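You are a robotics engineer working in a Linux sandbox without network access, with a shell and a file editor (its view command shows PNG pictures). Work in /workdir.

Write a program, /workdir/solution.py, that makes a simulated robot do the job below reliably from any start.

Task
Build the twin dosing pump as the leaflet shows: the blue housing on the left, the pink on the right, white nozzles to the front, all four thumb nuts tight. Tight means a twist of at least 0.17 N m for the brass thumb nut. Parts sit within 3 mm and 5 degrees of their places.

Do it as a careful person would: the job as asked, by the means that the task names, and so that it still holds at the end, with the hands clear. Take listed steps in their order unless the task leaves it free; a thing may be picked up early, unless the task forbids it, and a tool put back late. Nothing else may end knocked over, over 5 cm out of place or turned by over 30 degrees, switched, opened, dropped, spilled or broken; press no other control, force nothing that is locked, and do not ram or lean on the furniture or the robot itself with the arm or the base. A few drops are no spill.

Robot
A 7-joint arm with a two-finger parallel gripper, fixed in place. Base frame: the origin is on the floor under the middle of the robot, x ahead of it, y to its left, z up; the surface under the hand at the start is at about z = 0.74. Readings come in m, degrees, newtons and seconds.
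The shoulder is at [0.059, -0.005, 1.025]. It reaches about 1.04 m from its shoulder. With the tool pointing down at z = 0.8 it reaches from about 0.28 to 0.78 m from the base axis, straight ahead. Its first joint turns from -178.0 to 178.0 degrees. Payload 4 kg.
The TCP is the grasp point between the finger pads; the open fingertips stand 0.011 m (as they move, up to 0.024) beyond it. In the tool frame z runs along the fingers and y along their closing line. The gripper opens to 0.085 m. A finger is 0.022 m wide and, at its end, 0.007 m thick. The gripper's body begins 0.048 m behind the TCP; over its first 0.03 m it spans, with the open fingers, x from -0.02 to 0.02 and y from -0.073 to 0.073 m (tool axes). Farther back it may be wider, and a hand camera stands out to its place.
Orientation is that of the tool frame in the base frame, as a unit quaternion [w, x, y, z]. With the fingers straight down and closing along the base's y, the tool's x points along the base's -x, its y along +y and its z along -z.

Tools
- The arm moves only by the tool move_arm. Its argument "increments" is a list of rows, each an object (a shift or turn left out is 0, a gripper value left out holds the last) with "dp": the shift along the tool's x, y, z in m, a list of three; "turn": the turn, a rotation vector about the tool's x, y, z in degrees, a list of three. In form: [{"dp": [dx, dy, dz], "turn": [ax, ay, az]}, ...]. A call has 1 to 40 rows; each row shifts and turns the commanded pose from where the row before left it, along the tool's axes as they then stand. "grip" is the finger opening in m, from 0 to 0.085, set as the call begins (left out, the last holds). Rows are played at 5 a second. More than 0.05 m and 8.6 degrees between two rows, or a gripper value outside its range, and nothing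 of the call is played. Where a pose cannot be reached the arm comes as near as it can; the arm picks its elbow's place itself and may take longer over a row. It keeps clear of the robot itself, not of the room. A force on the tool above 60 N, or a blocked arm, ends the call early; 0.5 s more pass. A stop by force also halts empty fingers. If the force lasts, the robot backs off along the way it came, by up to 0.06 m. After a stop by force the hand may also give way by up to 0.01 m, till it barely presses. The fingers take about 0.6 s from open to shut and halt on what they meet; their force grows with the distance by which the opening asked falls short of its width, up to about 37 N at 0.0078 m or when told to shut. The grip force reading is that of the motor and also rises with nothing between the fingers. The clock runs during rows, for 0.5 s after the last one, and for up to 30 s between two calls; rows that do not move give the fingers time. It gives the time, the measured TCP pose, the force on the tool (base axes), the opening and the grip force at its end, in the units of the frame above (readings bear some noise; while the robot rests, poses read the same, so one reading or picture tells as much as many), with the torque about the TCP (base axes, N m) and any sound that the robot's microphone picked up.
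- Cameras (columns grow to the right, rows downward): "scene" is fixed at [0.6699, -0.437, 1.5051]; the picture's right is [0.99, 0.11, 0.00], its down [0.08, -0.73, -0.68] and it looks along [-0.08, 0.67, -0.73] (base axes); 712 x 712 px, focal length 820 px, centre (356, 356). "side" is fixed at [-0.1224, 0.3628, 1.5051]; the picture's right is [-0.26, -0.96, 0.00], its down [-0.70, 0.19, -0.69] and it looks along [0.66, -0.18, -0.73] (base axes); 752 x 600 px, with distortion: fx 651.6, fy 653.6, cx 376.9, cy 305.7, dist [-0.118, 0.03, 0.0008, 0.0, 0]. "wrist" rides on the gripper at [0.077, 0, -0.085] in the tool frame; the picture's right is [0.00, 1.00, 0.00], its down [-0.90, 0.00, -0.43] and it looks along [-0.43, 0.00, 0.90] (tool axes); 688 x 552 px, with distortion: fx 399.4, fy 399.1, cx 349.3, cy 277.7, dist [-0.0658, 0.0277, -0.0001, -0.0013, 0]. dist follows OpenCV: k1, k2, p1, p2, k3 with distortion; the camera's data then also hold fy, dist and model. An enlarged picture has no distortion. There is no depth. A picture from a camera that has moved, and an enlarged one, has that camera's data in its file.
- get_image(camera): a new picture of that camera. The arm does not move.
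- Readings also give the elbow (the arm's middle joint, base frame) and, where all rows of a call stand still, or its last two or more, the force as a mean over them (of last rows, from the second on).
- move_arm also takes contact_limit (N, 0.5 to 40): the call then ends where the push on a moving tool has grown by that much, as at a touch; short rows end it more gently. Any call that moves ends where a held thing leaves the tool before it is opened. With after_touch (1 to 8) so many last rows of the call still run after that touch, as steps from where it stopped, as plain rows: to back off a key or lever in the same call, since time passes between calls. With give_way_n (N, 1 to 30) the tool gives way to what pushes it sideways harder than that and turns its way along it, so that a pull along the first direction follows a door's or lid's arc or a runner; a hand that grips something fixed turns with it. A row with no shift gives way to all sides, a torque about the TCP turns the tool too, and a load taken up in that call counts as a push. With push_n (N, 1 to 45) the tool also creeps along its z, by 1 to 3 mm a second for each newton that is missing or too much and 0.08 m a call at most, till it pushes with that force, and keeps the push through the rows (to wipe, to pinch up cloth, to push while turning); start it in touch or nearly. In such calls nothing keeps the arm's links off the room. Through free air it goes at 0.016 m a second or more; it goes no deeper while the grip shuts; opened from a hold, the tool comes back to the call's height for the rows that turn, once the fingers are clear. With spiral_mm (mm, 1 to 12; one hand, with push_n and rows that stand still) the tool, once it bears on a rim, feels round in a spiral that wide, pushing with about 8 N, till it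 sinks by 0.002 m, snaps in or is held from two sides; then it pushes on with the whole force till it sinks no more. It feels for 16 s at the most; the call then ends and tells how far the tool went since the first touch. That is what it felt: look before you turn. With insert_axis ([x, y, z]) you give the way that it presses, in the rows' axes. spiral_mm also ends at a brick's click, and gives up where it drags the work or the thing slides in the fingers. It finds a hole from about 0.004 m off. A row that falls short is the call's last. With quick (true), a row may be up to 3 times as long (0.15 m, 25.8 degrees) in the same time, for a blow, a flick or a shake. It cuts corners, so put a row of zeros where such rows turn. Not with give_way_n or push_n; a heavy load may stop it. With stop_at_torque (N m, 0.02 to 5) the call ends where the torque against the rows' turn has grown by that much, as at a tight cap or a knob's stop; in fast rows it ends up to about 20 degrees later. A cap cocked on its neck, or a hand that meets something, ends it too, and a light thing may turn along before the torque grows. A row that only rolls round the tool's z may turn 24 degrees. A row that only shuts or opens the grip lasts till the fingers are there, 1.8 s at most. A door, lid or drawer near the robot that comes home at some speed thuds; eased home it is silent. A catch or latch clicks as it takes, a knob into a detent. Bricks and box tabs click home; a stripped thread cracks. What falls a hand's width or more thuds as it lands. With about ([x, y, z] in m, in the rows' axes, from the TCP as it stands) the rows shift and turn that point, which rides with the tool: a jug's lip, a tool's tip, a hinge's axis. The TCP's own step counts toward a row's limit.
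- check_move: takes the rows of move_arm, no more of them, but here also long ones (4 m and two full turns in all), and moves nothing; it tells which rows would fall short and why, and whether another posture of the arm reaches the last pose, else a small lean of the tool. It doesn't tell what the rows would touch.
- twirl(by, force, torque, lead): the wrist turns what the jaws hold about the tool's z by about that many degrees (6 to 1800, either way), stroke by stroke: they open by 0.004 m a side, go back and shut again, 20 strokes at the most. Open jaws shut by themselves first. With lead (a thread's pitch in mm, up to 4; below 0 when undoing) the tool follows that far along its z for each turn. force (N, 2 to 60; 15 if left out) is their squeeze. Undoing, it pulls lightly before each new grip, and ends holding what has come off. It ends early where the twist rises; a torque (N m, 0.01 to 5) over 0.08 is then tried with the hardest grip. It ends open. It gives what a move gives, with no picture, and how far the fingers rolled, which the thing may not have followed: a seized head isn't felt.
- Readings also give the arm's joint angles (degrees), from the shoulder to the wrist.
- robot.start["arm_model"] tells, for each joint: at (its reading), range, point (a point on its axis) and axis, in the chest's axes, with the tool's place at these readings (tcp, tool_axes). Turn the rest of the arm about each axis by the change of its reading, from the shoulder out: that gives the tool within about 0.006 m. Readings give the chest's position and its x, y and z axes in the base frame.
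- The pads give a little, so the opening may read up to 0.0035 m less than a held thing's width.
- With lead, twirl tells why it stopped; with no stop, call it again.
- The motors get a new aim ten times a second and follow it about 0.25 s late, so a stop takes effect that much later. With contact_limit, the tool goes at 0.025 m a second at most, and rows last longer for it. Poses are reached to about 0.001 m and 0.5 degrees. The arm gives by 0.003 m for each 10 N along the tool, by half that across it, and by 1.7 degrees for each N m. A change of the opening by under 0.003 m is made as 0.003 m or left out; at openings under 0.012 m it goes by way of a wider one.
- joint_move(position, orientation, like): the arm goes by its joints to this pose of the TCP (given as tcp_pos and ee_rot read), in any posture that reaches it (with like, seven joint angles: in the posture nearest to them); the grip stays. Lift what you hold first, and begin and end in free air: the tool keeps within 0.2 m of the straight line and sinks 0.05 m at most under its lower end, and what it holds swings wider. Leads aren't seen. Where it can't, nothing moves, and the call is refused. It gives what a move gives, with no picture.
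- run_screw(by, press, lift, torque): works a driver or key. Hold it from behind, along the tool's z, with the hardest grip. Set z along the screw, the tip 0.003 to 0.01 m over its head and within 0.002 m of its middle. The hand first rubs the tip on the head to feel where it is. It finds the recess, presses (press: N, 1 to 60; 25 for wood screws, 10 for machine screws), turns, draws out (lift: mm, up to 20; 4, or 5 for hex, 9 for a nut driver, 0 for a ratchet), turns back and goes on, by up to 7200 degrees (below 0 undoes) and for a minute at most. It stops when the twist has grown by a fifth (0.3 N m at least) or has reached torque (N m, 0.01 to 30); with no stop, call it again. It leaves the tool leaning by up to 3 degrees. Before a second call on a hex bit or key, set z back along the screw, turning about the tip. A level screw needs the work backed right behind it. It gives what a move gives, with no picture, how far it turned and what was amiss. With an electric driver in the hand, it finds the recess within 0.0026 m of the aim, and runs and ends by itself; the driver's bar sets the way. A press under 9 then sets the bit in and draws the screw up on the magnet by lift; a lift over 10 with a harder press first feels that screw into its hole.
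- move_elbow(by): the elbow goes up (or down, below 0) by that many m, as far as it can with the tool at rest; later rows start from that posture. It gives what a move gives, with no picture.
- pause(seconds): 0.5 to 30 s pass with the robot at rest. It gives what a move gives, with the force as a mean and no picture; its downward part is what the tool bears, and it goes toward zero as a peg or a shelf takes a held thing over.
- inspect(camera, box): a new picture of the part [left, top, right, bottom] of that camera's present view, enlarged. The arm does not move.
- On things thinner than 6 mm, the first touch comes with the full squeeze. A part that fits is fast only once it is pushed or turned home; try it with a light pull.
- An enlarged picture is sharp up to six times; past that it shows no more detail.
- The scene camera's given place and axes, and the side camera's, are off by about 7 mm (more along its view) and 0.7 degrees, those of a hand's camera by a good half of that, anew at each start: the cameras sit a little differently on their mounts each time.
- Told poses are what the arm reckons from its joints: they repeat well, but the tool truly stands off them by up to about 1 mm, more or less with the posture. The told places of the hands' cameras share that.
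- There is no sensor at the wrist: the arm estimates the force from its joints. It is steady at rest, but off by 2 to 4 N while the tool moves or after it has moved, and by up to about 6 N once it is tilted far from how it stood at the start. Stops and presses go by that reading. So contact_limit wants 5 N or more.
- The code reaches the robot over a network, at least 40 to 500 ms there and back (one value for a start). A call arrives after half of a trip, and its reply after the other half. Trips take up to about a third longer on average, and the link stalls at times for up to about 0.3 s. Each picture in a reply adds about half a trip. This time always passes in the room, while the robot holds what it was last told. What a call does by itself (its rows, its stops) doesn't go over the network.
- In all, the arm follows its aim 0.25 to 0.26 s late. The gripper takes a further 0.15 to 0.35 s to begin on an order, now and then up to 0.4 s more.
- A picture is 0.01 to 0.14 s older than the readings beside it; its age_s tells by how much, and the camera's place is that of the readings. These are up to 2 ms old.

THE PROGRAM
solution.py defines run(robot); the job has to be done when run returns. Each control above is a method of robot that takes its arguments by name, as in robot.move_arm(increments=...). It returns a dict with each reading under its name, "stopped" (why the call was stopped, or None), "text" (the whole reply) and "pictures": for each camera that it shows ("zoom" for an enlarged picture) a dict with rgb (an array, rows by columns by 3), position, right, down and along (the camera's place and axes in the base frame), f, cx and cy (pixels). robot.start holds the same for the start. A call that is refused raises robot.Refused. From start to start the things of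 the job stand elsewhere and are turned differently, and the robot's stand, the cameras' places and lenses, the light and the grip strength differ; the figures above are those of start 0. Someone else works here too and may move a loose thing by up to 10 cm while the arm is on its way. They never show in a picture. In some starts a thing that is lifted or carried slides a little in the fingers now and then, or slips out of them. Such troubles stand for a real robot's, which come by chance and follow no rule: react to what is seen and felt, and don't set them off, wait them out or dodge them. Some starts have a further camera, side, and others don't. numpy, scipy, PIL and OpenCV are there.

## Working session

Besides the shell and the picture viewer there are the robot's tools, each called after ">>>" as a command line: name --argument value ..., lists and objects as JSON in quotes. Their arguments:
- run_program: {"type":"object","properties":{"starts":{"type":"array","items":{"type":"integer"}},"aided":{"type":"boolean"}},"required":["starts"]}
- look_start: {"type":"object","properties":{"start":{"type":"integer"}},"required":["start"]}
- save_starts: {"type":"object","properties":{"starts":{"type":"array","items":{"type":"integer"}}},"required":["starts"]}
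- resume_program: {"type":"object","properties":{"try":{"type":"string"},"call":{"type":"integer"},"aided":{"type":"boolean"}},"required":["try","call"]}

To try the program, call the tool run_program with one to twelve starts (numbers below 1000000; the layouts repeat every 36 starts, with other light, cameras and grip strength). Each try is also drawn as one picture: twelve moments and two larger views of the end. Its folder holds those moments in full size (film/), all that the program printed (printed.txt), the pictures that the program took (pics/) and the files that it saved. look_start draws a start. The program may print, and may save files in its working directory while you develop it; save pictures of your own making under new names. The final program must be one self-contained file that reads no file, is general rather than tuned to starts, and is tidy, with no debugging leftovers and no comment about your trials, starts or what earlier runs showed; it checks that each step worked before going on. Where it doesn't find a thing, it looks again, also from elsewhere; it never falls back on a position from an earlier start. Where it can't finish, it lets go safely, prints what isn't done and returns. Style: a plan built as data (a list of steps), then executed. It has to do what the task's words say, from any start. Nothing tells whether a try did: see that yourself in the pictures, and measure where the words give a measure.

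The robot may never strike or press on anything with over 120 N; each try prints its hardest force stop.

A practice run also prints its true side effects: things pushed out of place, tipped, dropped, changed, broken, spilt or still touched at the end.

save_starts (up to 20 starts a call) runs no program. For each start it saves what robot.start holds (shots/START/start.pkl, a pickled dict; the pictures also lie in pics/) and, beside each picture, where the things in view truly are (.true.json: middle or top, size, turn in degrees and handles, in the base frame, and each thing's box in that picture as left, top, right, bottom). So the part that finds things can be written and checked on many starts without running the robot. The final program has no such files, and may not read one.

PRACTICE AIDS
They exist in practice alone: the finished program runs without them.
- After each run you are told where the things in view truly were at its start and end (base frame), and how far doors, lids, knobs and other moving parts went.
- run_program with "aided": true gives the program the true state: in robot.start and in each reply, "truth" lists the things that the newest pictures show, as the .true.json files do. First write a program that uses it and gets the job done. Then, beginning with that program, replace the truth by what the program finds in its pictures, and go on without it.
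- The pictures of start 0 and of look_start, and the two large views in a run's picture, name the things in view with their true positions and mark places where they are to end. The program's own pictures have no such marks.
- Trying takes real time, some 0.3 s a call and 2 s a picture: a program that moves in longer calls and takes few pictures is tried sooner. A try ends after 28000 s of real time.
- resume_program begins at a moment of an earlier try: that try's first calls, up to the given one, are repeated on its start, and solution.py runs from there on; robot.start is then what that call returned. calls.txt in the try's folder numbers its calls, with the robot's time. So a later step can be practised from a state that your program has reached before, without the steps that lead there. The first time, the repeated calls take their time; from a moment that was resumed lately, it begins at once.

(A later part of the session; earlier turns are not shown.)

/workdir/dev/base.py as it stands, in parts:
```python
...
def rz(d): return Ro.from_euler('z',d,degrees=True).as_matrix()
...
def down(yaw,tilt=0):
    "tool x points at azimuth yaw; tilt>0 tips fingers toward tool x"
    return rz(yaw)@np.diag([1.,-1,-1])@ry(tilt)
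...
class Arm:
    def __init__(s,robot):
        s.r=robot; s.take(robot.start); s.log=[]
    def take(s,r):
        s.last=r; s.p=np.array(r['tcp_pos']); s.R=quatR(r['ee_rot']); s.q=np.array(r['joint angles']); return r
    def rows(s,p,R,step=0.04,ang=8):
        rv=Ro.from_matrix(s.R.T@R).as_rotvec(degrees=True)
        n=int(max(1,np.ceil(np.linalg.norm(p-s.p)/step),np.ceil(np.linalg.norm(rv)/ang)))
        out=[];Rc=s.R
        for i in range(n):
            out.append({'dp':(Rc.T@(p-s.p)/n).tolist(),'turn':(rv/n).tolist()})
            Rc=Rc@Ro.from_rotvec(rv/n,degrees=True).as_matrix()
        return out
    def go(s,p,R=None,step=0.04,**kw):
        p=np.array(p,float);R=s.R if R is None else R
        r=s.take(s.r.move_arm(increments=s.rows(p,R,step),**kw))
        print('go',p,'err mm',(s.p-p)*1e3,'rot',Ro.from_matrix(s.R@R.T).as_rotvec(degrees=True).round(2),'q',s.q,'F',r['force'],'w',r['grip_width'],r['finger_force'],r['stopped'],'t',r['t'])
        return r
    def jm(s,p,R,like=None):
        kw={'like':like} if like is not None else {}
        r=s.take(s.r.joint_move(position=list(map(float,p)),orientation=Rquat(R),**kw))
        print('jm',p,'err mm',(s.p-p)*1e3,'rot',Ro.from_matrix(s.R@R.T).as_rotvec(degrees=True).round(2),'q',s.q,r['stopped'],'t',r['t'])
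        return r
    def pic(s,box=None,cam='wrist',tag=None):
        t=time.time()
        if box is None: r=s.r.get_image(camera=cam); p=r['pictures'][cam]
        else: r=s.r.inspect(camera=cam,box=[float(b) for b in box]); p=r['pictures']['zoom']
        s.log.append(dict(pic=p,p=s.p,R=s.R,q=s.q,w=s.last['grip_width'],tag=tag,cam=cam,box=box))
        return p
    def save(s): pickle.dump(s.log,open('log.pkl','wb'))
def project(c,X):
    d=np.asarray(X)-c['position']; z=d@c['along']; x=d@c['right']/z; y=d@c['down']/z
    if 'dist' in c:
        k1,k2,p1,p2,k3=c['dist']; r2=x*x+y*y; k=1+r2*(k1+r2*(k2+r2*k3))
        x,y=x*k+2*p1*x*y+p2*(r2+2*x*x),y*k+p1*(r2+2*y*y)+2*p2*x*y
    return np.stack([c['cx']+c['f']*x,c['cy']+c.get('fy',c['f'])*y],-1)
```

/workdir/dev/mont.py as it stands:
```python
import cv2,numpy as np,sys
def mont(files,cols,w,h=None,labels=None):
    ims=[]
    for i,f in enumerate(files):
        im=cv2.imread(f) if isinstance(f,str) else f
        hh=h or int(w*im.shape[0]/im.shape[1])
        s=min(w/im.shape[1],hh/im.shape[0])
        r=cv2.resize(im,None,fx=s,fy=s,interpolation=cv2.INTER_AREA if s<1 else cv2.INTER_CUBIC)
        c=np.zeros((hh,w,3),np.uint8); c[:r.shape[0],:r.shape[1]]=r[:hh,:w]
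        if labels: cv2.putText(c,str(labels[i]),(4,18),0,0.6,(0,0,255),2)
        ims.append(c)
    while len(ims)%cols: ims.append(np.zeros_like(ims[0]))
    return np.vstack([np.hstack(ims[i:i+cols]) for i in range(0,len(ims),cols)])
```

>>> run_program --starts '[1]' --aided true

```text
start 1: the program ran to its end; ended at 88 s after 81 calls; force stops 0; side effects: none; picture: runs/006_start1/film.png
truly, at the start (base frame, m): pump drive middle [0.473, 0.079, 0.796], turned -178.0 degrees; rotor middle [0.465, 0.28, 0.759], turned -90.0 degrees; roller middle [0.665, 0.457, 0.752], turned -58.0 degrees; roller middle [0.405, 0.499, 0.748], turned 7.0 degrees; roller middle [0.5, 0.48, 0.752], turned 83.0 degrees; roller middle [0.406, 0.426, 0.748], turned -116.0 degrees; roller cage middle [0.55, 0.28, 0.751], turned -90.0 degrees; blue pump housing middle [0.633, 0.305, 0.775], turned -90.0 degrees; rotor middle [0.465, -0.117, 0.759], turned -89.0 degrees; roller middle [0.354, -0.216, 0.748], turned 102.0 degrees; roller middle [0.352, -0.296, 0.748], turned 151.0 degrees; roller middle [0.389, -0.289, 0.748], turned 29.0 degrees; roller middle [0.679, -0.296, 0.752], turned 60.0 degrees; roller cage middle [0.55, -0.115, 0.751], turned -89.0 degrees; pink pump housing middle [0.634, -0.138, 0.775], turned -89.0 degrees; brass thumb nut middle [0.575, 0.4, 0.75], turned -90.0 degrees
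truly, at the end (base frame, m): pump drive middle [0.473, 0.079, 0.796], turned -178.0 degrees; rotor middle [0.465, 0.28, 0.759], turned -90.0 degrees; roller middle [0.665, 0.457, 0.752], turned -58.0 degrees; roller middle [0.405, 0.499, 0.748], turned 7.0 degrees; roller middle [0.5, 0.48, 0.752], turned 83.0 degrees; roller middle [0.406, 0.426, 0.748], turned -116.0 degrees; roller cage middle [0.55, 0.28, 0.751], turned -90.0 degrees; blue pump housing middle [0.633, 0.305, 0.775], turned -90.0 degrees; rotor middle [0.465, -0.117, 0.759], turned -89.0 degrees; roller middle [0.354, -0.216, 0.748], turned 102.0 degrees; roller middle [0.352, -0.296, 0.748], turned 151.0 degrees; roller middle [0.389, -0.289, 0.748], turned 29.0 degrees; roller middle [0.679, -0.296, 0.752], turned 60.0 degrees; roller cage middle [0.55, -0.115, 0.751], turned -89.0 degrees; pink pump housing middle [0.634, -0.138, 0.775], turned -89.0 degrees; brass thumb nut middle [0.575, 0.4, 0.75], turned -90.0 degrees
[ -0.6  22.  -15.5  98.9   6.6  60.2  -6.9] F [-0.3, 1.1, -0.5] w 0.0853 0.1 None t 68.5
go [0.474 0.079 0.95 ] err mm [-0.2 -0.5 -0.5] rot [ 0.25 -0.21 -0.05] q [ -1.   21.8 -15.7  99.2   6.5  59.7  -6. ] F [-1.0, 1.0, -0.6] w 0.0853 0.0 None t 69.5
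go [0.475 0.079 0.95 ] err mm [ 0.2  0.8 -0.2] rot [-0.47  0.07  0.54] q [ -0.3  22.1 -15.5  98.7   7.2  60.2  -6.4] F [-0.3, 1.4, -1.0] w 0.0853 0.0 None t 70.5
go [0.4755 0.079  0.95  ] err mm [0. 0. 0.] rot [ 0.25 -0.21 -0.05] q [ -0.9  22.  -15.6  98.8   6.5  59.9  -6. ] F [-0.5, 1.1, -0.8] w 0.0853 0.0 None t 71.5
go [0.475 0.079 0.95 ] err mm [ 0.  -0.7  0.4] rot [-0.02  0.23 -0.05] q [ -0.7  22.1 -15.5  98.5   6.7  60.5  -6.2] F [0.4, 1.0, -1.3] w 0.0853 0.0 None t 72.5
go [0.4745 0.079  0.95  ] err mm [-0.4  0.3  0.2] rot [-0.03  0.34  0.08] q [ -0.6  22.1 -15.6  98.6   6.7  60.5  -6.3] F [0.6, 1.3, -1.2] w 0.0853 0.2 None t 73.5
go [0.474 0.079 0.95 ] err mm [ 0.1  0.3 -0.5] rot [-0.18 -0.48  0.08] q [ -0.5  21.7 -15.5  99.4   6.9  59.4  -6.6] F [0.8, 0.7, -0.1] w 0.0853 0.0 None t 74.5
go [0.473 0.079 0.95 ] err mm [ 0.5 -0.4  0.7] rot [ 0.25 -0.21 -0.5 ] q [ -0.9  21.6 -15.5  99.2   6.4  59.8  -6.4] F [-0.1, 0.4, 0.1] w 0.0853 0.0 None t 75.5
go [0.373 0.079 0.95 ] err mm [-0.5  0.   0.2] rot [-0.11 -0.01 -0.05] q [ -0.9   9.8 -17.2 115.7   3.6  55.   -7.3] F [0.1, 0.0, -0.5] w 0.0504 0.1 None t 76.9
go [0.373 0.079 0.95 ] err mm [-0.1  0.  -0.1] rot [-0.03  0.34 -0.05] q [ -0.9  10.  -17.2 115.5   3.6  55.2  -7.2] F [0.2, -0.1, -0.5] w 0.05 0.1 None t 77.9
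go [0.373 0.079 0.95 ] err mm [ 0.3 -0.5  0.1] rot [-0.03  0.34  0.42] q [ -1.1  10.1 -17.2 115.5   3.6  55.2  -6.6] F [-0.2, -0.3, -0.2] w 0.0252 0.1 None t 79.9
go [0.373 0.079 0.95 ] err mm [0.  0.6 0. ] rot [ 0.25 -0.21 -0.05] q [ -1.1   9.7 -17.2 115.8   3.3  54.7  -6.9] F [0.2, 0.5, -0.8] w 0.0252 0.0 None t 81.0
go [0.373 0.079 0.95 ] err mm [-0.5 -0.3 -0.2] rot [-0.18 -0.48 -0.05] q [ -0.8   9.5 -17.2 116.1   3.8  54.4  -7.5] F [-0.7, 0.8, -1.1] w 0.014 0.0 None t 83.0
go [0.373 0.079 0.95 ] err mm [ 0.6  0.5 -0.2] rot [-0.02  0.23 -0.05] q [ -0.9  10.1 -17.1 115.4   3.6  55.2  -7.3] F [0.2, 0.8, -1.2] w 0.0144 0.0 None t 83.9
go [0.373 0.079 0.95 ] err mm [-0.3 -0.1 -0.3] rot [-0.02  0.23 -0.05] q [ -1.   10.  -17.1 115.6   3.6  55.2  -7.2] F [0.0, 0.6, -1.1] w 0.0 27.2 None t 85.9
go [0.373 0.079 0.95 ] err mm [ 0.  -0.9  0.5] rot [ 0.25 -0.21 -0.05] q [ -1.3   9.6 -17.1 115.8   3.2  54.8  -6.6] F [0.2, 0.7, 0.2] w 0.0 27.5 None t 87.0
```

```bash
cd /workdir; cut -c1-220 runs/006_start1/printed.txt | head -56; ls runs/006_start1
```

```text
jm [np.float64(0.473), np.float64(0.079), 1.0] err mm [-0.5  0.3  0.2] rot [0.21 0.25 0.08] q [ 9.4 17.9 -1.6 93.7  0.4 68.6 -0.2] None t 8.2
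t: 8.2
tcp_pos: [0.4725, 0.0793, 1.0002]
ee_rot: [-0.002, 0.995, 0.095, -0.002]
force: [-0.3, 0.1, -0.2]
wrist_torque: [-0.02, -0.03, -0.09]
grip_width: 0.0853
finger_force: 0.0
joint angles: [9.4, 17.9, -1.6, 93.7, 0.4, 68.6, -0.2]
elbow: [0.1881, 0.0158, 1.4251]
chest position: [-0.0002, -0.0, 1.0247]
chest axes: [[1.0, 0.0, 0.0], [0.0, 1.0, 0.0], [0.0, 0.0, 1.0]]
go [0.473 0.079 0.98 ] err mm [ 0.7 -0.7 -0.4] rot [-0.35  0.08 -0.05] q [ 9.6 19.  -1.6 96.2  0.9 64.9 -0.6] F [0.1, -0.5, -0.6] w 0.0853 0.0 None t 9.2
go [0.473 0.079 0.98 ] err mm [-0.3  0.3  0.7] rot [ 0.04 -0.46 -0.05] q [ 9.5 18.5 -1.6 96.7  0.7 64.4 -0.5] F [0.9, -0.9, -0.8] w 0.0853 0.1 None t 10.3
cam in tool [ 0.076  -0.0003 -0.0847] [-0.4303  0.0004  0.9026] [-0.0006  0.9999 -0.0007]
go [0.473 0.079 0.92 ] err mm [-0.7 -0.5 -0.9] rot [ 0.08  0.35 -0.05] q [  9.3  23.3  -1.7 102.3   0.6  54.7  -0.3] F [0.0, -0.1, 0.5] w 0.0853 0.1 None t 12.9
go [0.473 0.079 0.92 ] err mm [1.3 0.5 0.5] rot [-0.06 -0.58 -0.05] q [  9.6  22.9  -1.6 102.6   0.9  54.1  -0.7] F [-0.5, 0.0, 0.7] w 0.0853 0.1 None t 14.0
cam in tool [ 0.0761 -0.0001 -0.0842] [-0.4347 -0.0034  0.9006] [-0.0013  1.      0.0031]
go [0.473 0.079 0.92 ] err mm [-0.2 -0.3  0.1] rot [0.19 0.13 0.21] q [ -1.2  24.2 -16.2 102.    7.8  55.   52.9] F [-0.6, 0.4, -0.5] w 0.0853 0.0 None t 17.8
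go [0.473 0.079 0.92 ] err mm [-0.2 -0.2  0. ] rot [ 0.19  0.13 -0.05] q [ -1.2  24.2 -16.2 102.    7.7  55.   52.7] F [-0.6, 0.4, -0.6] w 0.0853 0.1 None t 18.8
cam in tool [ 0.0769 -0.0013 -0.0846] [-0.4301 -0.0006  0.9028] [-0.0008  1.      0.0002]
go [0.473 0.079 0.92 ] err mm [-0.5 -0.2 -0.7] rot [-0.26 -0.01  0.25] q [-10.1  26.2 -29.4 101.8  15.4  55.9 105.6] F [-1.1, 0.6, -0.7] w 0.0853 0.1 None t 22.7
go [0.473 0.079 0.92 ] err mm [-0.1  0.6 -0.3] rot [-0.26 -0.01 -0.37] q [ -9.8  26.2 -29.2 101.7  15.3  56.  104.9] F [-1.0, 0.0, 0.4] w 0.0853 0.0 None t 23.8
cam in tool [ 0.0775 -0.0007 -0.0852] [-0.4298  0.001   0.9029] [-0.0015  0.9999 -0.0018]
go [0.473 0.079 0.92 ] err mm [ 0.2 -0.4  0.1] rot [0.24 0.1  0.34] q [-17.3  28.9 -40.2 101.3  21.4  57.8 140.2] F [0.2, 0.1, 0.3] w 0.0853 0.2 None t 27.6
go [0.473 0.079 0.92 ] err mm [-0.2  0.3  0.1] rot [ 0.24  0.1  -0.35] q [-17.1  28.8 -40.  101.4  21.3  57.7 139.5] F [0.3, -0.3, -0.4] w 0.0853 0.1 None t 28.6
cam in tool [ 0.078   0.0004 -0.0847] [-0.4309 -0.001   0.9024] [-0.0002  1.      0.001 ]
go [0.473 0.079 0.92 ] err mm [-0.2 -0.1  0.1] rot [-0.23  0.22 -0.14] q [-22.4  22.4 -25.3 110.9 -13.6  42.8  79.6] F [-1.0, -0.1, 0.0] w 0.0853 0.1 None t 33.4
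go [0.473 0.079 0.92 ] err mm [-0.3  0.   0. ] rot [ 0.11 -0.28  0.03] q [-23.   22.3 -25.7 111.3 -14.1  42.2  80.4] F [-0.2, 0.4, -0.4] w 0.0853 0.0 None t 34.4
cam in tool [ 0.0769 -0.001  -0.0848] [-0.4305 -0.0005  0.9026] [-0.0014  1.      0.0001]
go [0.473 0.079 0.92 ] err mm [0.3 0.6 0.1] rot [-0.1   0.05  0.14] q [ 20.1  23.1  12.8 102.7  -6.1  54.9 -53.7] F [-0.1, 0.0, 0.4] w 0.0853 0.1 None t 39.8
go [0.473 0.079 0.92 ] err mm [-0.7 -0.2  0. ] rot [0.  0.  0.4] q [ 19.9  23.   12.8 102.9  -6.1  54.8 -53.5] F [-0.1, 0.1, 0.3] w 0.0853 0.2 None t 40.9
cam in tool [ 0.0759  0.0006 -0.0848] [-0.431  -0.0003  0.9024] [-0.0024  1.     -0.0007]
go [0.473 0.079 0.92 ] err mm [ 0.4 -0.1 -0.1] rot [-0.07  0.09 -0.21] q [  30.4   24.2   27.3  103.1  -13.1   55.8 -107.1] F [-0.3, 0.5, -1.1] w 0.0853 0.1 None t 44.8
go [0.473 0.079 0.92 ] err mm [ 0.5 -0.2  0.1] rot [-0.16  0.03 -0.11] q [  30.3   24.2   27.3  103.1  -13.1   55.9 -107. ] F [-0.4, 0.6, -1.1] w 0.0853 0.0 None t 45.9
cam in tool [ 0.077   0.0008 -0.0848] [-0.4321  0.0001  0.9018] [-0.001   1.     -0.0005]
go [0.473 0.079 0.92 ] err mm [ 0.  -0.1 -0.8] rot [ 0.22  0.06 -0.23] q [  37.    25.7   37.3  103.5  -18.5   57.  -141.6] F [-1.1, -1.9, 0.5] w 0.0853 0.0 None t 49.3
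go [0.473 0.079 0.92 ] err mm [0.1 0.1 0.7] rot [0.22 0.06 0.02] q [  37.    25.6   37.3  103.4  -18.4   57.2 -141.5] F [-0.6, -1.0, 0.5] w 0.0853 0.0 None t 50.4
cam in tool [ 0.0775  0.0011 -0.0846] [-0.43   -0.0006  0.9028] [-0.0015  0.9999 -0.0001]
go [0.473 0.079 0.92 ] err mm [-0.3  0.2 -0.5] rot [-0.29 -0.25  0.24] q [ 47.8  21.2  25.  114.7  24.1  41.  -91.3] F [1.7, 0.7, -0.7] w 0.0853 0.1 None t 55.2
go [0.473 0.079 0.92 ] err mm [-0.5 -0.1  0. ] rot [0.14 0.04 0.04] q [ 47.2  21.   24.8 114.5  23.4  41.3 -90.6] F [1.1, -1.6, 0.1] w 0.0853 0.1 None t 56.2
cam in tool [ 0.0763  0.0006 -0.0856] [-0.4297 -0.0017  0.903 ] [-0.0004  1.      0.0017]
go [0.473 0.079 0.92 ] err mm [ 0.2 -0.5  0. ] rot [-0.05  0.05 -0.02] q [ -4.   12.4 -16.8 126.9  13.7  16.8 -13.2] F [-0.7, -0.7, -0.7] w 0.0853 0.0 None t 60.2
go [0.473 0.079 0.92 ] err mm [ 0.   0.4 -0.4] rot [ 0.1   0.18 -0.22] q [ -3.7  12.3 -16.7 127.   13.7  16.7 -13.5] F [-0.1, -0.6, -1.0] w 0.0853 0.1 None t 61.2
cam in tool [ 0.0759 -0.0007 -0.0856] [-0.4296  0.0001  0.903 ] [-0.0002  1.0001 -0.0001]
go [0.473 0.079 0.92 ] err mm [ 0.7 -0.3  0.5] rot [-0.15 -0.24  0.19] q [  1.8  34.  -14.4  86.9   7.5  75.   -6.8] F [-1.3, 0.4, -0.6] w 0.0853 0.2 None t 64.7
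go [0.473 0.079 0.92 ] err mm [-0.5 -0.2  0.8] rot [0.18 0.02 0.26] q [  1.5  33.9 -14.6  87.    7.1  75.1  -6.4] F [-1.1, 0.4, -0.4] w 0.0853 0.0 None t 65.8
cam in tool [ 0.0757 -0.0007 -0.0845] [-0.4303 -0.002   0.9027] [-0.0015  1.      0.0015]
go [0.473 0.079 0.95 ] err mm [ 0.4  0.5 -0.1] rot [-0.02  0.23 -0.5 ] q [ -0.6  22.  -15.5  98.9   6.6  60.2  -6.9] F [-0.3, 1.1, -0.5] w 0.0853 0.1 None t 68.5
go [0.474 0.079 0.95 ] err mm [-0.2 -0.5 -0.5] rot [ 0.25 -0.21 -0.05] q [ -1.   21.8 -15.7  99.2   6.5  59.7  -6. ] F [-1.0, 1.0, -0.6] w 0.0853 0.0 None t 69.5
go [0.475 0.079 0.95 ] err mm [ 0.2  0.8 -0.2] rot [-0.47  0.07  0.54] q [ -0.3  22.1 -15.5  98.7   7.2  60.2  -6.4] F [-0.3, 1.4, -1.0] w 0.0853 0.0 None t 70.5
go [0.4755 0.079  0.95  ] err mm [0. 0. 0.] rot [ 0.25 -0.21 -0.05] q [ -0.9  22.  -15.6  98.8   6.5  59.9  -6. ] F [-0.5, 1.1, -0.8] w 0.0853 0.0 None t 71.5
go [0.475 0.079 0.95 ] err mm [ 0.  -0.7  0.4] rot [-0.02  0.23 -0.05] q [ -0.7  22.1 -15.5  98.5   6.7  60.5  -6.2] F [0.4, 1.0, -1.3] w 0.0853 0.0 None t 72.5
go [0.4745 0.079  0.95  ] err mm [-0.4  0.3  0.2] rot [-0.03  0.34  0.08] q [ -0.6  22.1 -15.6  98.6   6.7  60.5  -6.3] F [0.6, 1.3, -1.2] w 0.0853 0.2 None t 73.5
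go [0.474 0.079 0.95 ] err mm [ 0.1  0.3 -0.5] rot [-0.18 -0.48  0.08] q [ -0.5  21.7 -15.5  99.4   6.9  59.4  -6.6] F [0.8, 0.7, -0.1] w 0.0853 0.0 None t 74.5
go [0.473 0.079 0.95 ] err mm [ 0.5 -0.4  0.7] rot [ 0.25 -0.21 -0.5 ] q [ -0.9  21.6 -15.5  99.2   6.4  59.8  -6.4] F [-0.1, 0.4, 0.1] w 0.0853 0.0 None t 75.5
calls.txt
film
film.png
log.pkl
pics
printed.txt
solution.py
```

```bash
cd /workdir/dev; python3 -c "
from mont import *
from base import *
L=pickle.load(open('../runs/006_start1/log.pkl','rb'))
for l in L:
  if l['box'] is None:
    p=l['pic']; Rc=np.stack([p['right'],p['down'],p['along']],1)
    a=np.radians(25.46); M=np.array([[0,1,0],[-np.cos(a),0,-np.sin(a)],[-np.sin(a),0,np.cos(a)]]).T
    R=Rc@M.T
    print((p['position']-l['p']-R@[.077,0,-.085])*1e3, Ro.from_matrix(R@l['R'].T).as_rotvec(degrees=True),p['age_s'])
ims=[l['pic']['rgb'][:,:,::-1] for l in L]
cv2.imwrite('m1.png',mont([ims[i] for i in (0,1,2,3,4,5,9,10,11,36,38,39)],3,640,513))
"
```

```text
[-1.0942  0.0361 -0.2658] [-0.0429  0.0191 -0.0333] 0.028
[-1.3919  0.1888 -0.4449] [ 0.1198  0.3317 -0.0777] 0.045
[-1.3323  0.375  -0.3658] [-0.0054  0.0149 -0.0491] 0.037
[-0.8968 -0.0322  0.1628] [ 0.0713 -0.0756 -0.0841] 0.032
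[-0.8248  0.4018 -0.1955] [-0.0673 -0.0518 -0.0145] 0.043
[-1.084   0.2686 -0.2229] [-0.028   0.0387 -0.0716] 0.023
[-1.1262  0.5752 -0.113 ] [ 0.0227  0.0767 -0.1394] 0.026
[-0.7149  0.4358 -0.0218] [ 0.1437 -0.019  -0.0561] 0.022
[-0.9175  0.6258 -0.3955] [ 0.0121 -0.0066 -0.0876] 0.02
[-0.8878  0.3716  0.187 ] [ 0.0529 -0.0846  0.0242] 0.042
[-1.2937  0.4565  0.1112] [-0.0016 -0.0144 -0.013 ] 0.038
[-1.5822  0.6997 -0.1511] [ 0.0582  0.0384 -0.102 ] 0.019
[-1.5717  0.7856 -0.3109] [-0.0261 -0.0608 -0.0579] 0.045
[-1.2379  0.6931 -0.4427] [-0.0199  0.0628 -0.0433] 0.032
[-1.6684  0.3724 -0.2142] [-0.0286  0.0525 -0.0355] 0.048
[-1.1193  0.3403 -0.157 ] [-0.0045  0.0538 -0.0596] 0.025
```

View /workdir/dev/m1.png

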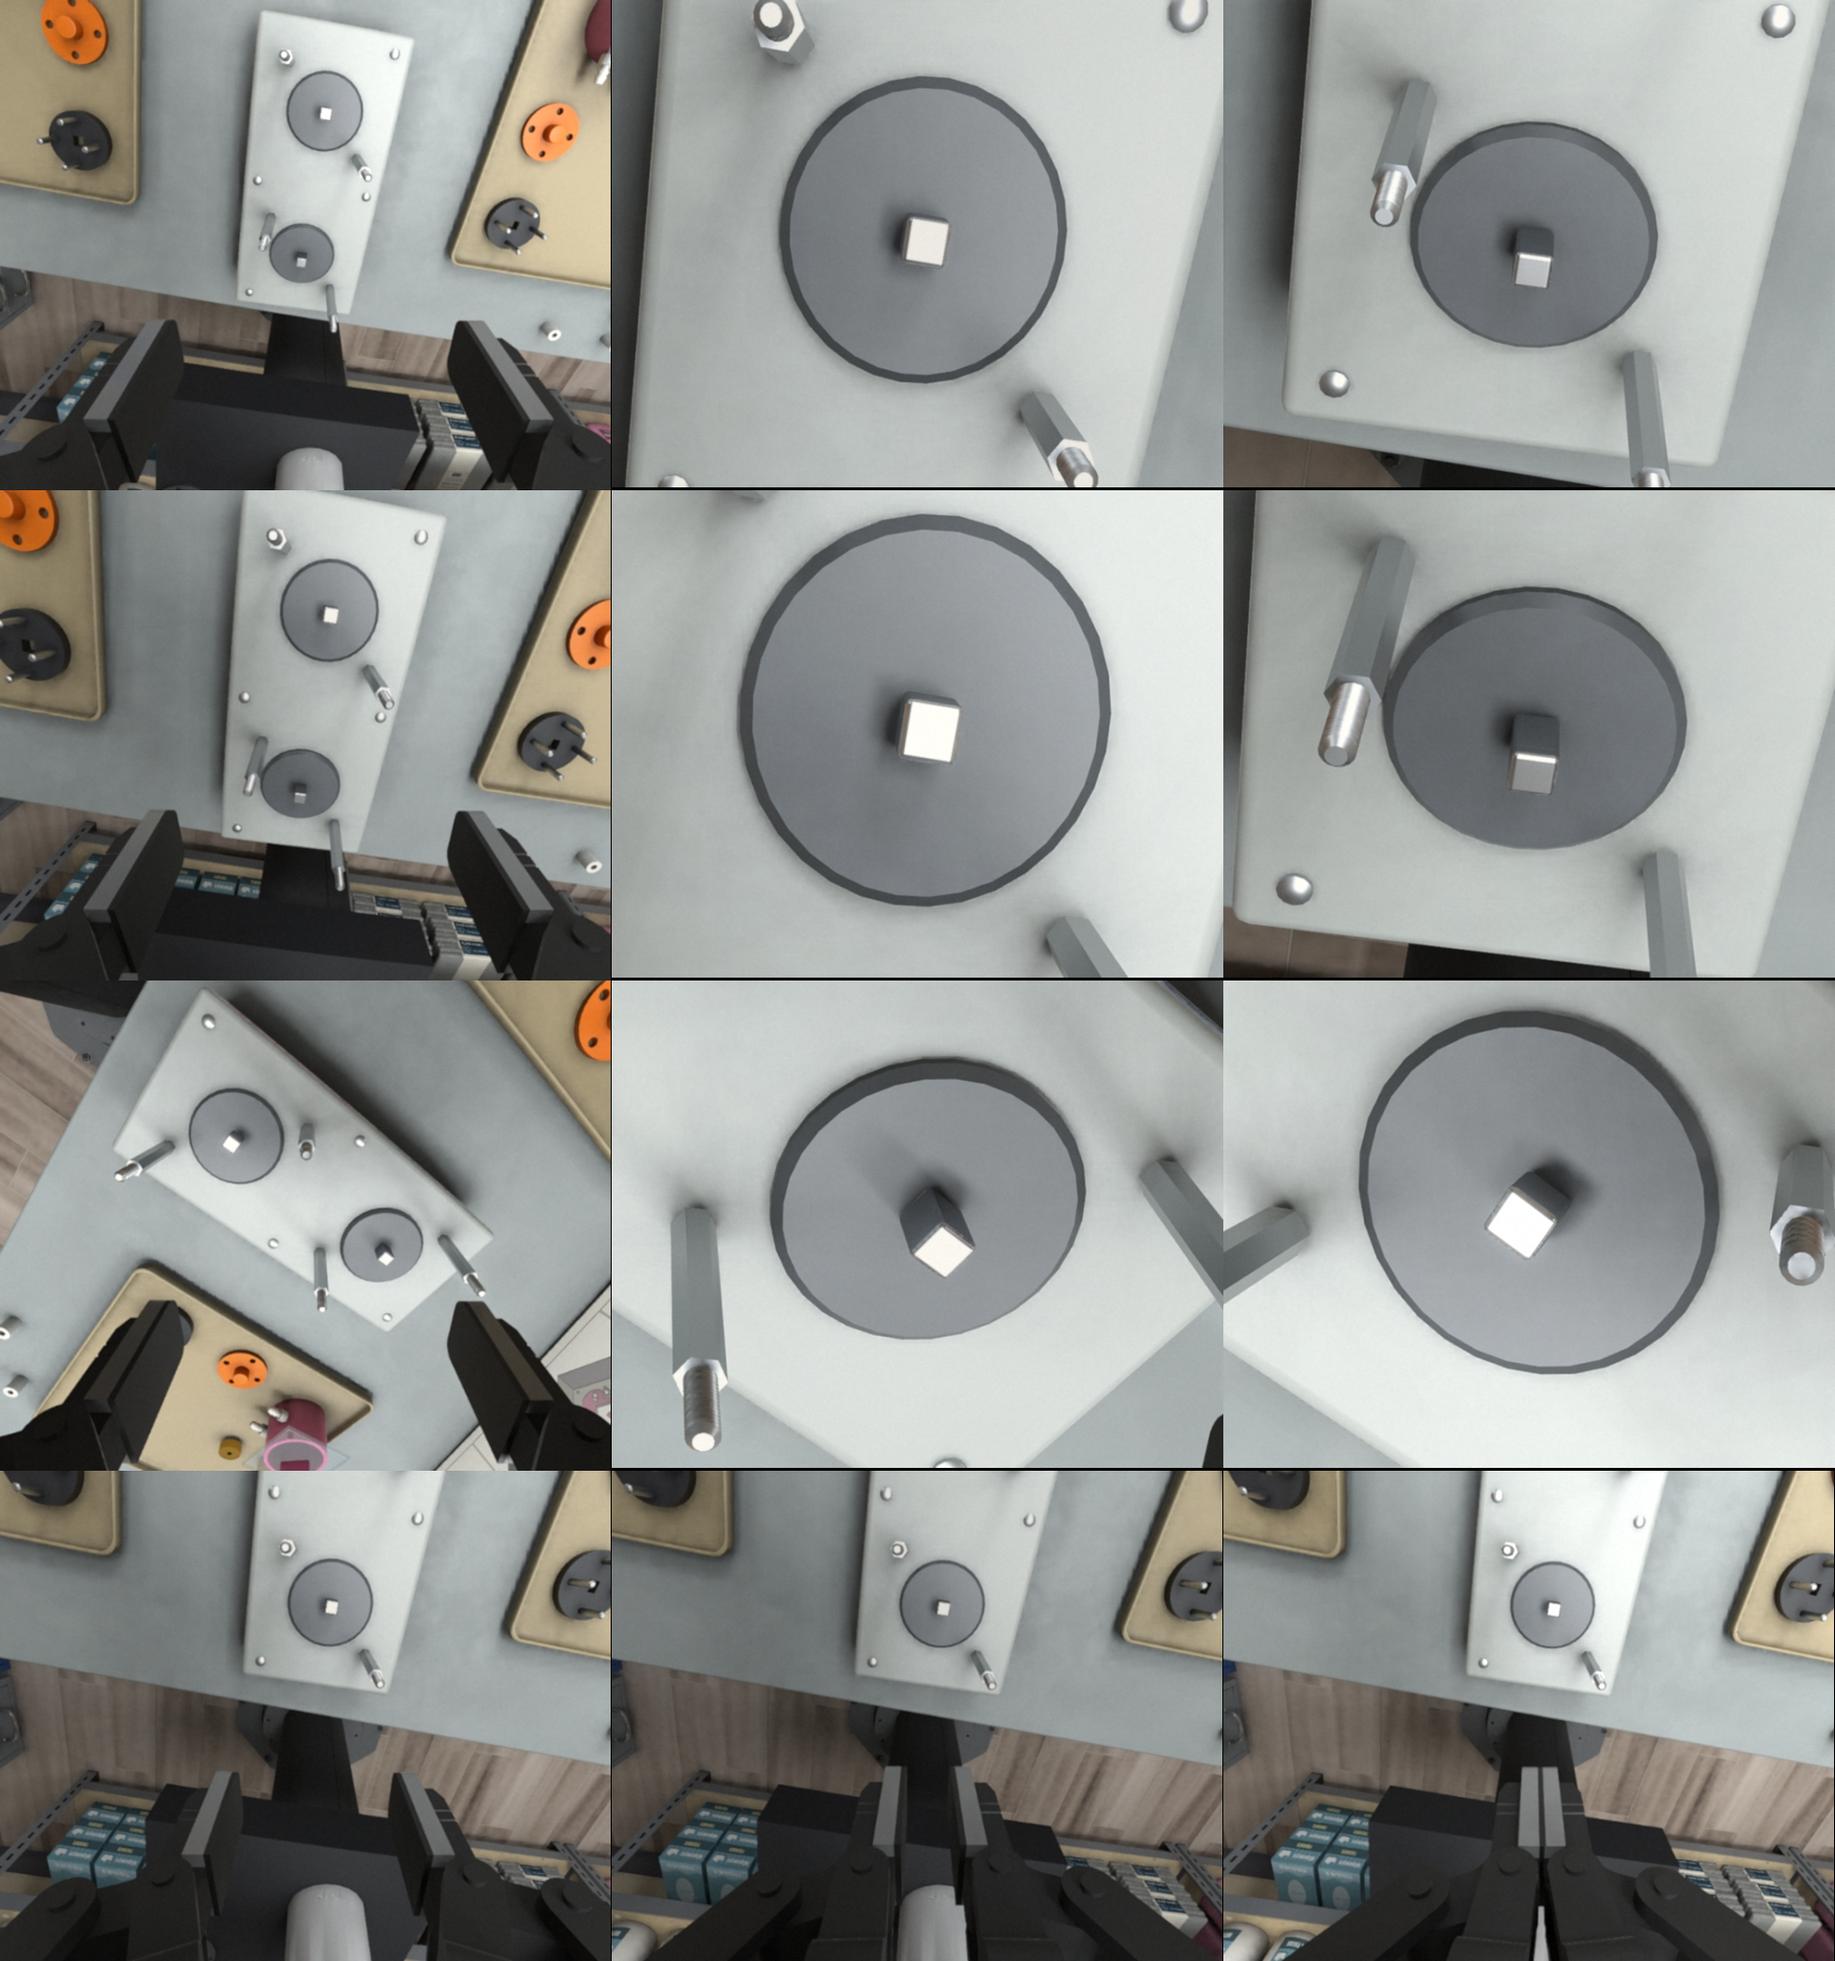

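```bash
cd /workdir; python3 - <<'E'
s=open('dev/base.py').read()
s=s.replace("s.r=robot; s.take(robot.start); s.log=[]","s.r=robot; s.take(robot.start); s.log=[]; s.cp,s.cR=s.p,s.R")
s=s.replace("""rv=Ro.from_matrix(s.R.T@R).as_rotvec(degrees=True)
        n=int(max(1,np.ceil(np.linalg.norm(p-s.p)/step),np.ceil(np.linalg.norm(rv)/ang)))
        out=[];Rc=s.R""","""rv=Ro.from_matrix(s.cR.T@R).as_rotvec(degrees=True)
        n=int(max(1,np.ceil(np.linalg.norm(p-s.cp)/step),np.ceil(np.linalg.norm(rv)/ang)))
        out=[];Rc=s.cR""").replace("(Rc.T@(p-s.p)/n)","(Rc.T@(p-s.cp)/n)").replace("R=s.R if R is None else R","R=s.cR if R is None else R")
s=s.replace("        print('go',","        s.cp,s.cR=(p,R) if not r['stopped'] else (s.p,s.R)\n        print('go',").replace("        print('jm',p,","        s.cp,s.cR=np.array(p,float),R\n        print('jm',s.cp,")
open('dev/base.py','w').write(s)
E
cat > dev/e2.py <<'E'
def zoom(a,X,half,tag):
    p=a.pic(tag=tag)
    u=project(p,X); h=max(58,half*p['f']/((X-p['position'])@p['along'])/.8)
    u=np.clip(u,[h,h*.8],[688-h,552-h*.8])
    return a.pic([u[0]-h,u[1]-h*.8,u[0]+h,u[1]+h*.8],tag=tag)
def run(robot):
    a=Arm(robot)
    T=robot.start['truth']
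    dr=[t for t in T if t['name']=='pump drive'][0]
    c=np.array(dr['centre']); az=np.degrees(np.arctan2(c[1],c[0]-0.06))
    a.jm([c[0],c[1],1.0],down(az),like=[az,20,0,90,0,70,0])
    for yaw in (0,80,150,-80,-150):
        R=down(az+yaw)
        a.go([c[0],c[1],.93],R)
        a.pic(tag='drive')
        for sx in (-1,1):
            zoom(a,c+rz(dr['yaw'])@[sx*0.055,0,0.02],0.055,'drive')
    a.go([c[0],c[1],.93],down(az))
    for name,X,half,z in [('rotor',[0.465,0.28,0.759],.033,.84),('cage',[.55,.28,.751],.031,.84),('housing',[.633,.305,.775],.056,.86),('nut',[.575,.4,.75],.018,.83),('roller',[.5,.48,.752],.014,.82)]:
        X=np.array(X);az=np.degrees(np.arctan2(X[1],X[0]-0.06))
        a.go([a.cp[0],a.cp[1],.92])
        a.go([X[0],X[1],.92],down(az))
        for yaw in (0,80,150,0,-80,-150):
            R=down(az+yaw)
            a.go([X[0],X[1],z+(0.03 if name=='housing' and yaw==0 else 0)],R)
            zoom(a,X,half,name)
        a.go([X[0],X[1],.92],down(az-75))
    R=down(0)
    X=np.array([.42,-.0,.92])
    a.go(X,R,grip=0.0)
    X=np.array([.37,-.08,.92])
    a.go(X,R)
    X[2]=.79
    a.go(X,R)
    for d in [0,0.0003,0.0006,0.0009,0.0012,0.0015,0.0012,0.0009,0.0006,0.0003,0]:
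        a.go(X+[d,0,0],R)
    for d in [0,0.0003,0.0006,0.0009,0.0012,0.0015,0.0012,0.0009,0.0006,0.0003,0]:
        a.go(X+[0,d,0],R)
    for w in (0.0,0.014,0.025,0.05,0.085):
        a.go(X,R,grip=w); a.go(X,R)
        r=a.go(X-[0,0,.05],R,step=.003,contact_limit=6)
        print(r['text'])
        a.go(a.cp); a.go(a.cp)
        a.pic(tag='touch')
        a.go(X,R)
    a.save()
E
cat dev/base.py dev/e2.py > solution.py
```

```text
(no output)
```

>>> run_program --starts '[1]' --aided true

```text
start 1: the program crashed; ended at 173 s after 133 calls; force stops 0; side effects: none; picture: runs/007_start1/film.png
truly, at the start (base frame, m): pump drive middle [0.473, 0.079, 0.796], turned -178.0 degrees; rotor middle [0.465, 0.28, 0.759], turned -90.0 degrees; roller middle [0.665, 0.457, 0.752], turned -58.0 degrees; roller middle [0.405, 0.499, 0.748], turned 7.0 degrees; roller middle [0.5, 0.48, 0.752], turned 83.0 degrees; roller middle [0.406, 0.426, 0.748], turned -116.0 degrees; roller cage middle [0.55, 0.28, 0.751], turned -90.0 degrees; blue pump housing middle [0.633, 0.305, 0.775], turned -90.0 degrees; rotor middle [0.465, -0.117, 0.759], turned -89.0 degrees; roller middle [0.354, -0.216, 0.748], turned 102.0 degrees; roller middle [0.352, -0.296, 0.748], turned 151.0 degrees; roller middle [0.389, -0.289, 0.748], turned 29.0 degrees; roller middle [0.679, -0.296, 0.752], turned 60.0 degrees; roller cage middle [0.55, -0.115, 0.751], turned -89.0 degrees; pink pump housing middle [0.634, -0.138, 0.775], turned -89.0 degrees; brass thumb nut middle [0.575, 0.4, 0.75], turned -90.0 degrees
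truly, at the end (base frame, m): pump drive middle [0.459, 0.057, 0.796], turned 171.0 degrees; rotor middle [0.465, 0.28, 0.759], turned -90.0 degrees; roller middle [0.665, 0.457, 0.752], turned -58.0 degrees; roller middle [0.405, 0.499, 0.748], turned 7.0 degrees; roller middle [0.5, 0.48, 0.752], turned 83.0 degrees; roller middle [0.406, 0.426, 0.748], turned -116.0 degrees; roller cage middle [0.55, 0.28, 0.751], turned -90.0 degrees; blue pump housing middle [0.633, 0.305, 0.775], turned -90.0 degrees; rotor middle [0.465, -0.117, 0.759], turned -89.0 degrees; roller middle [0.354, -0.216, 0.748], turned 102.0 degrees; roller middle [0.352, -0.296, 0.748], turned 151.0 degrees; roller middle [0.389, -0.289, 0.748], turned 29.0 degrees; roller middle [0.679, -0.296, 0.752], turned 60.0 degrees; roller cage middle [0.55, -0.115, 0.751], turned -89.0 degrees; pink pump housing middle [0.634, -0.138, 0.775], turned -89.0 degrees; brass thumb nut middle [0.575, 0.4, 0.75], turned -90.0 degrees
.6] w 0.0853 0.1 None t 141.7
go [0.575 0.4   0.83 ] err mm [-188.6 -179.6   -0.9] rot [-0.68 -0.31 73.63] q [  -5.1   46.8  -62.1  113.    53.2   54.7 -123.2] F [-0.5, 1.4, -0.8] w 0.0853 0.0 None t 145.3
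go [0.575 0.4   0.92 ] err mm [-189.8 -179.6   -1.7] rot [-0.62 -0.31 73.53] q [-13.3  51.8 -87.1 106.4  54.1  77.9 -51.7] F [-0.5, 0.3, -0.3] w 0.0853 0.1 None t 149.3
go [0.575 0.4   0.92 ] err mm [-189.8 -179.6   -1.6] rot [-0.55 -0.46 73.53] q [-13.4  51.8 -87.1 106.4  54.1  77.9 -51.7] F [-0.3, 0.4, -0.3] w 0.0853 0.0 None t 150.3
go [0.5  0.48 0.92] err mm [-212.8 -309.4   -1.8] rot [-0.36 -0.7  73.84] q [ -16.3   62.4 -110.5  124.6   56.9   89.7    8. ] F [0.6, 0.8, -1.2] w 0.0853 0.0 None t 153.3
go [0.5  0.48 0.82] err mm [-212.  -309.5   -2.1] rot [-0.46 -0.47 73.69] q [-12.2  72.1 -97.1 133.   72.6  83.3   0.4] F [-0.7, -0.7, -0.5] w 0.0853 0.1 None t 154.7
go [0.5  0.48 0.82] err mm [-211.5 -309.8   -1.8] rot [-0.44 -0.61 73.83] q [  -9.7   82.  -105.8  133.1   73.8   96.1   76. ] F [0.5, 1.2, -0.2] w 0.0853 0.0 None t 158.5
go [0.5  0.48 0.82] err mm [-211.6 -309.5   -1.7] rot [-0.45 -0.32 73.97] q [  -8.7   84.2 -107.7  132.9   73.8   99.2  145.2] F [0.6, 0.8, -0.5] w 0.0853 0.0 None t 162.1
go [0.5  0.48 0.82] err mm [-211.8 -309.4   -2. ] rot [-0.58 -0.52 73.94] q [-13.1  65.4 -91.4 133.   71.2  74.9   3.7] F [-0.4, 1.0, -0.6] w 0.0853 0.1 None t 167.8
go [0.5  0.48 0.82] err mm [-211.5 -309.4   -1.8] rot [-0.68 -0.57 73.88] q [-12.8  53.6 -80.7 133.   67.3  60.5 -69.8] F [0.0, 0.6, 0.0] w 0.0853 0.1 None t 171.9
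Traceback (most recent call last):
  File "solution.py", line 76, in run
    zoom(a,X,half,name)
    ~~~~^^^^^^^^^^^^^^^
  File "solution.py", line 55, in zoom
    return a.pic([u[0]-h,u[1]-h*.8,u[0]+h,u[1]+h*.8],tag=tag)
           ~~~~~^^^^^^^^^^^^^^^^^^^^^^^^^^^^^^^^^^^^^^^^^^^^^
  File "solution.py", line 41, in pic
    else: r=s.r.inspect(camera=cam,box=[float(b) for b in box]); p=r['pictures']['zoom']
            ~~~~~~~~~~~^^^^^^^^^^^^^^^^^^^^^^^^^^^^^^^^^^^^^^^^
Refused: -280.1317806103573 is not a number from 0 to 688
```

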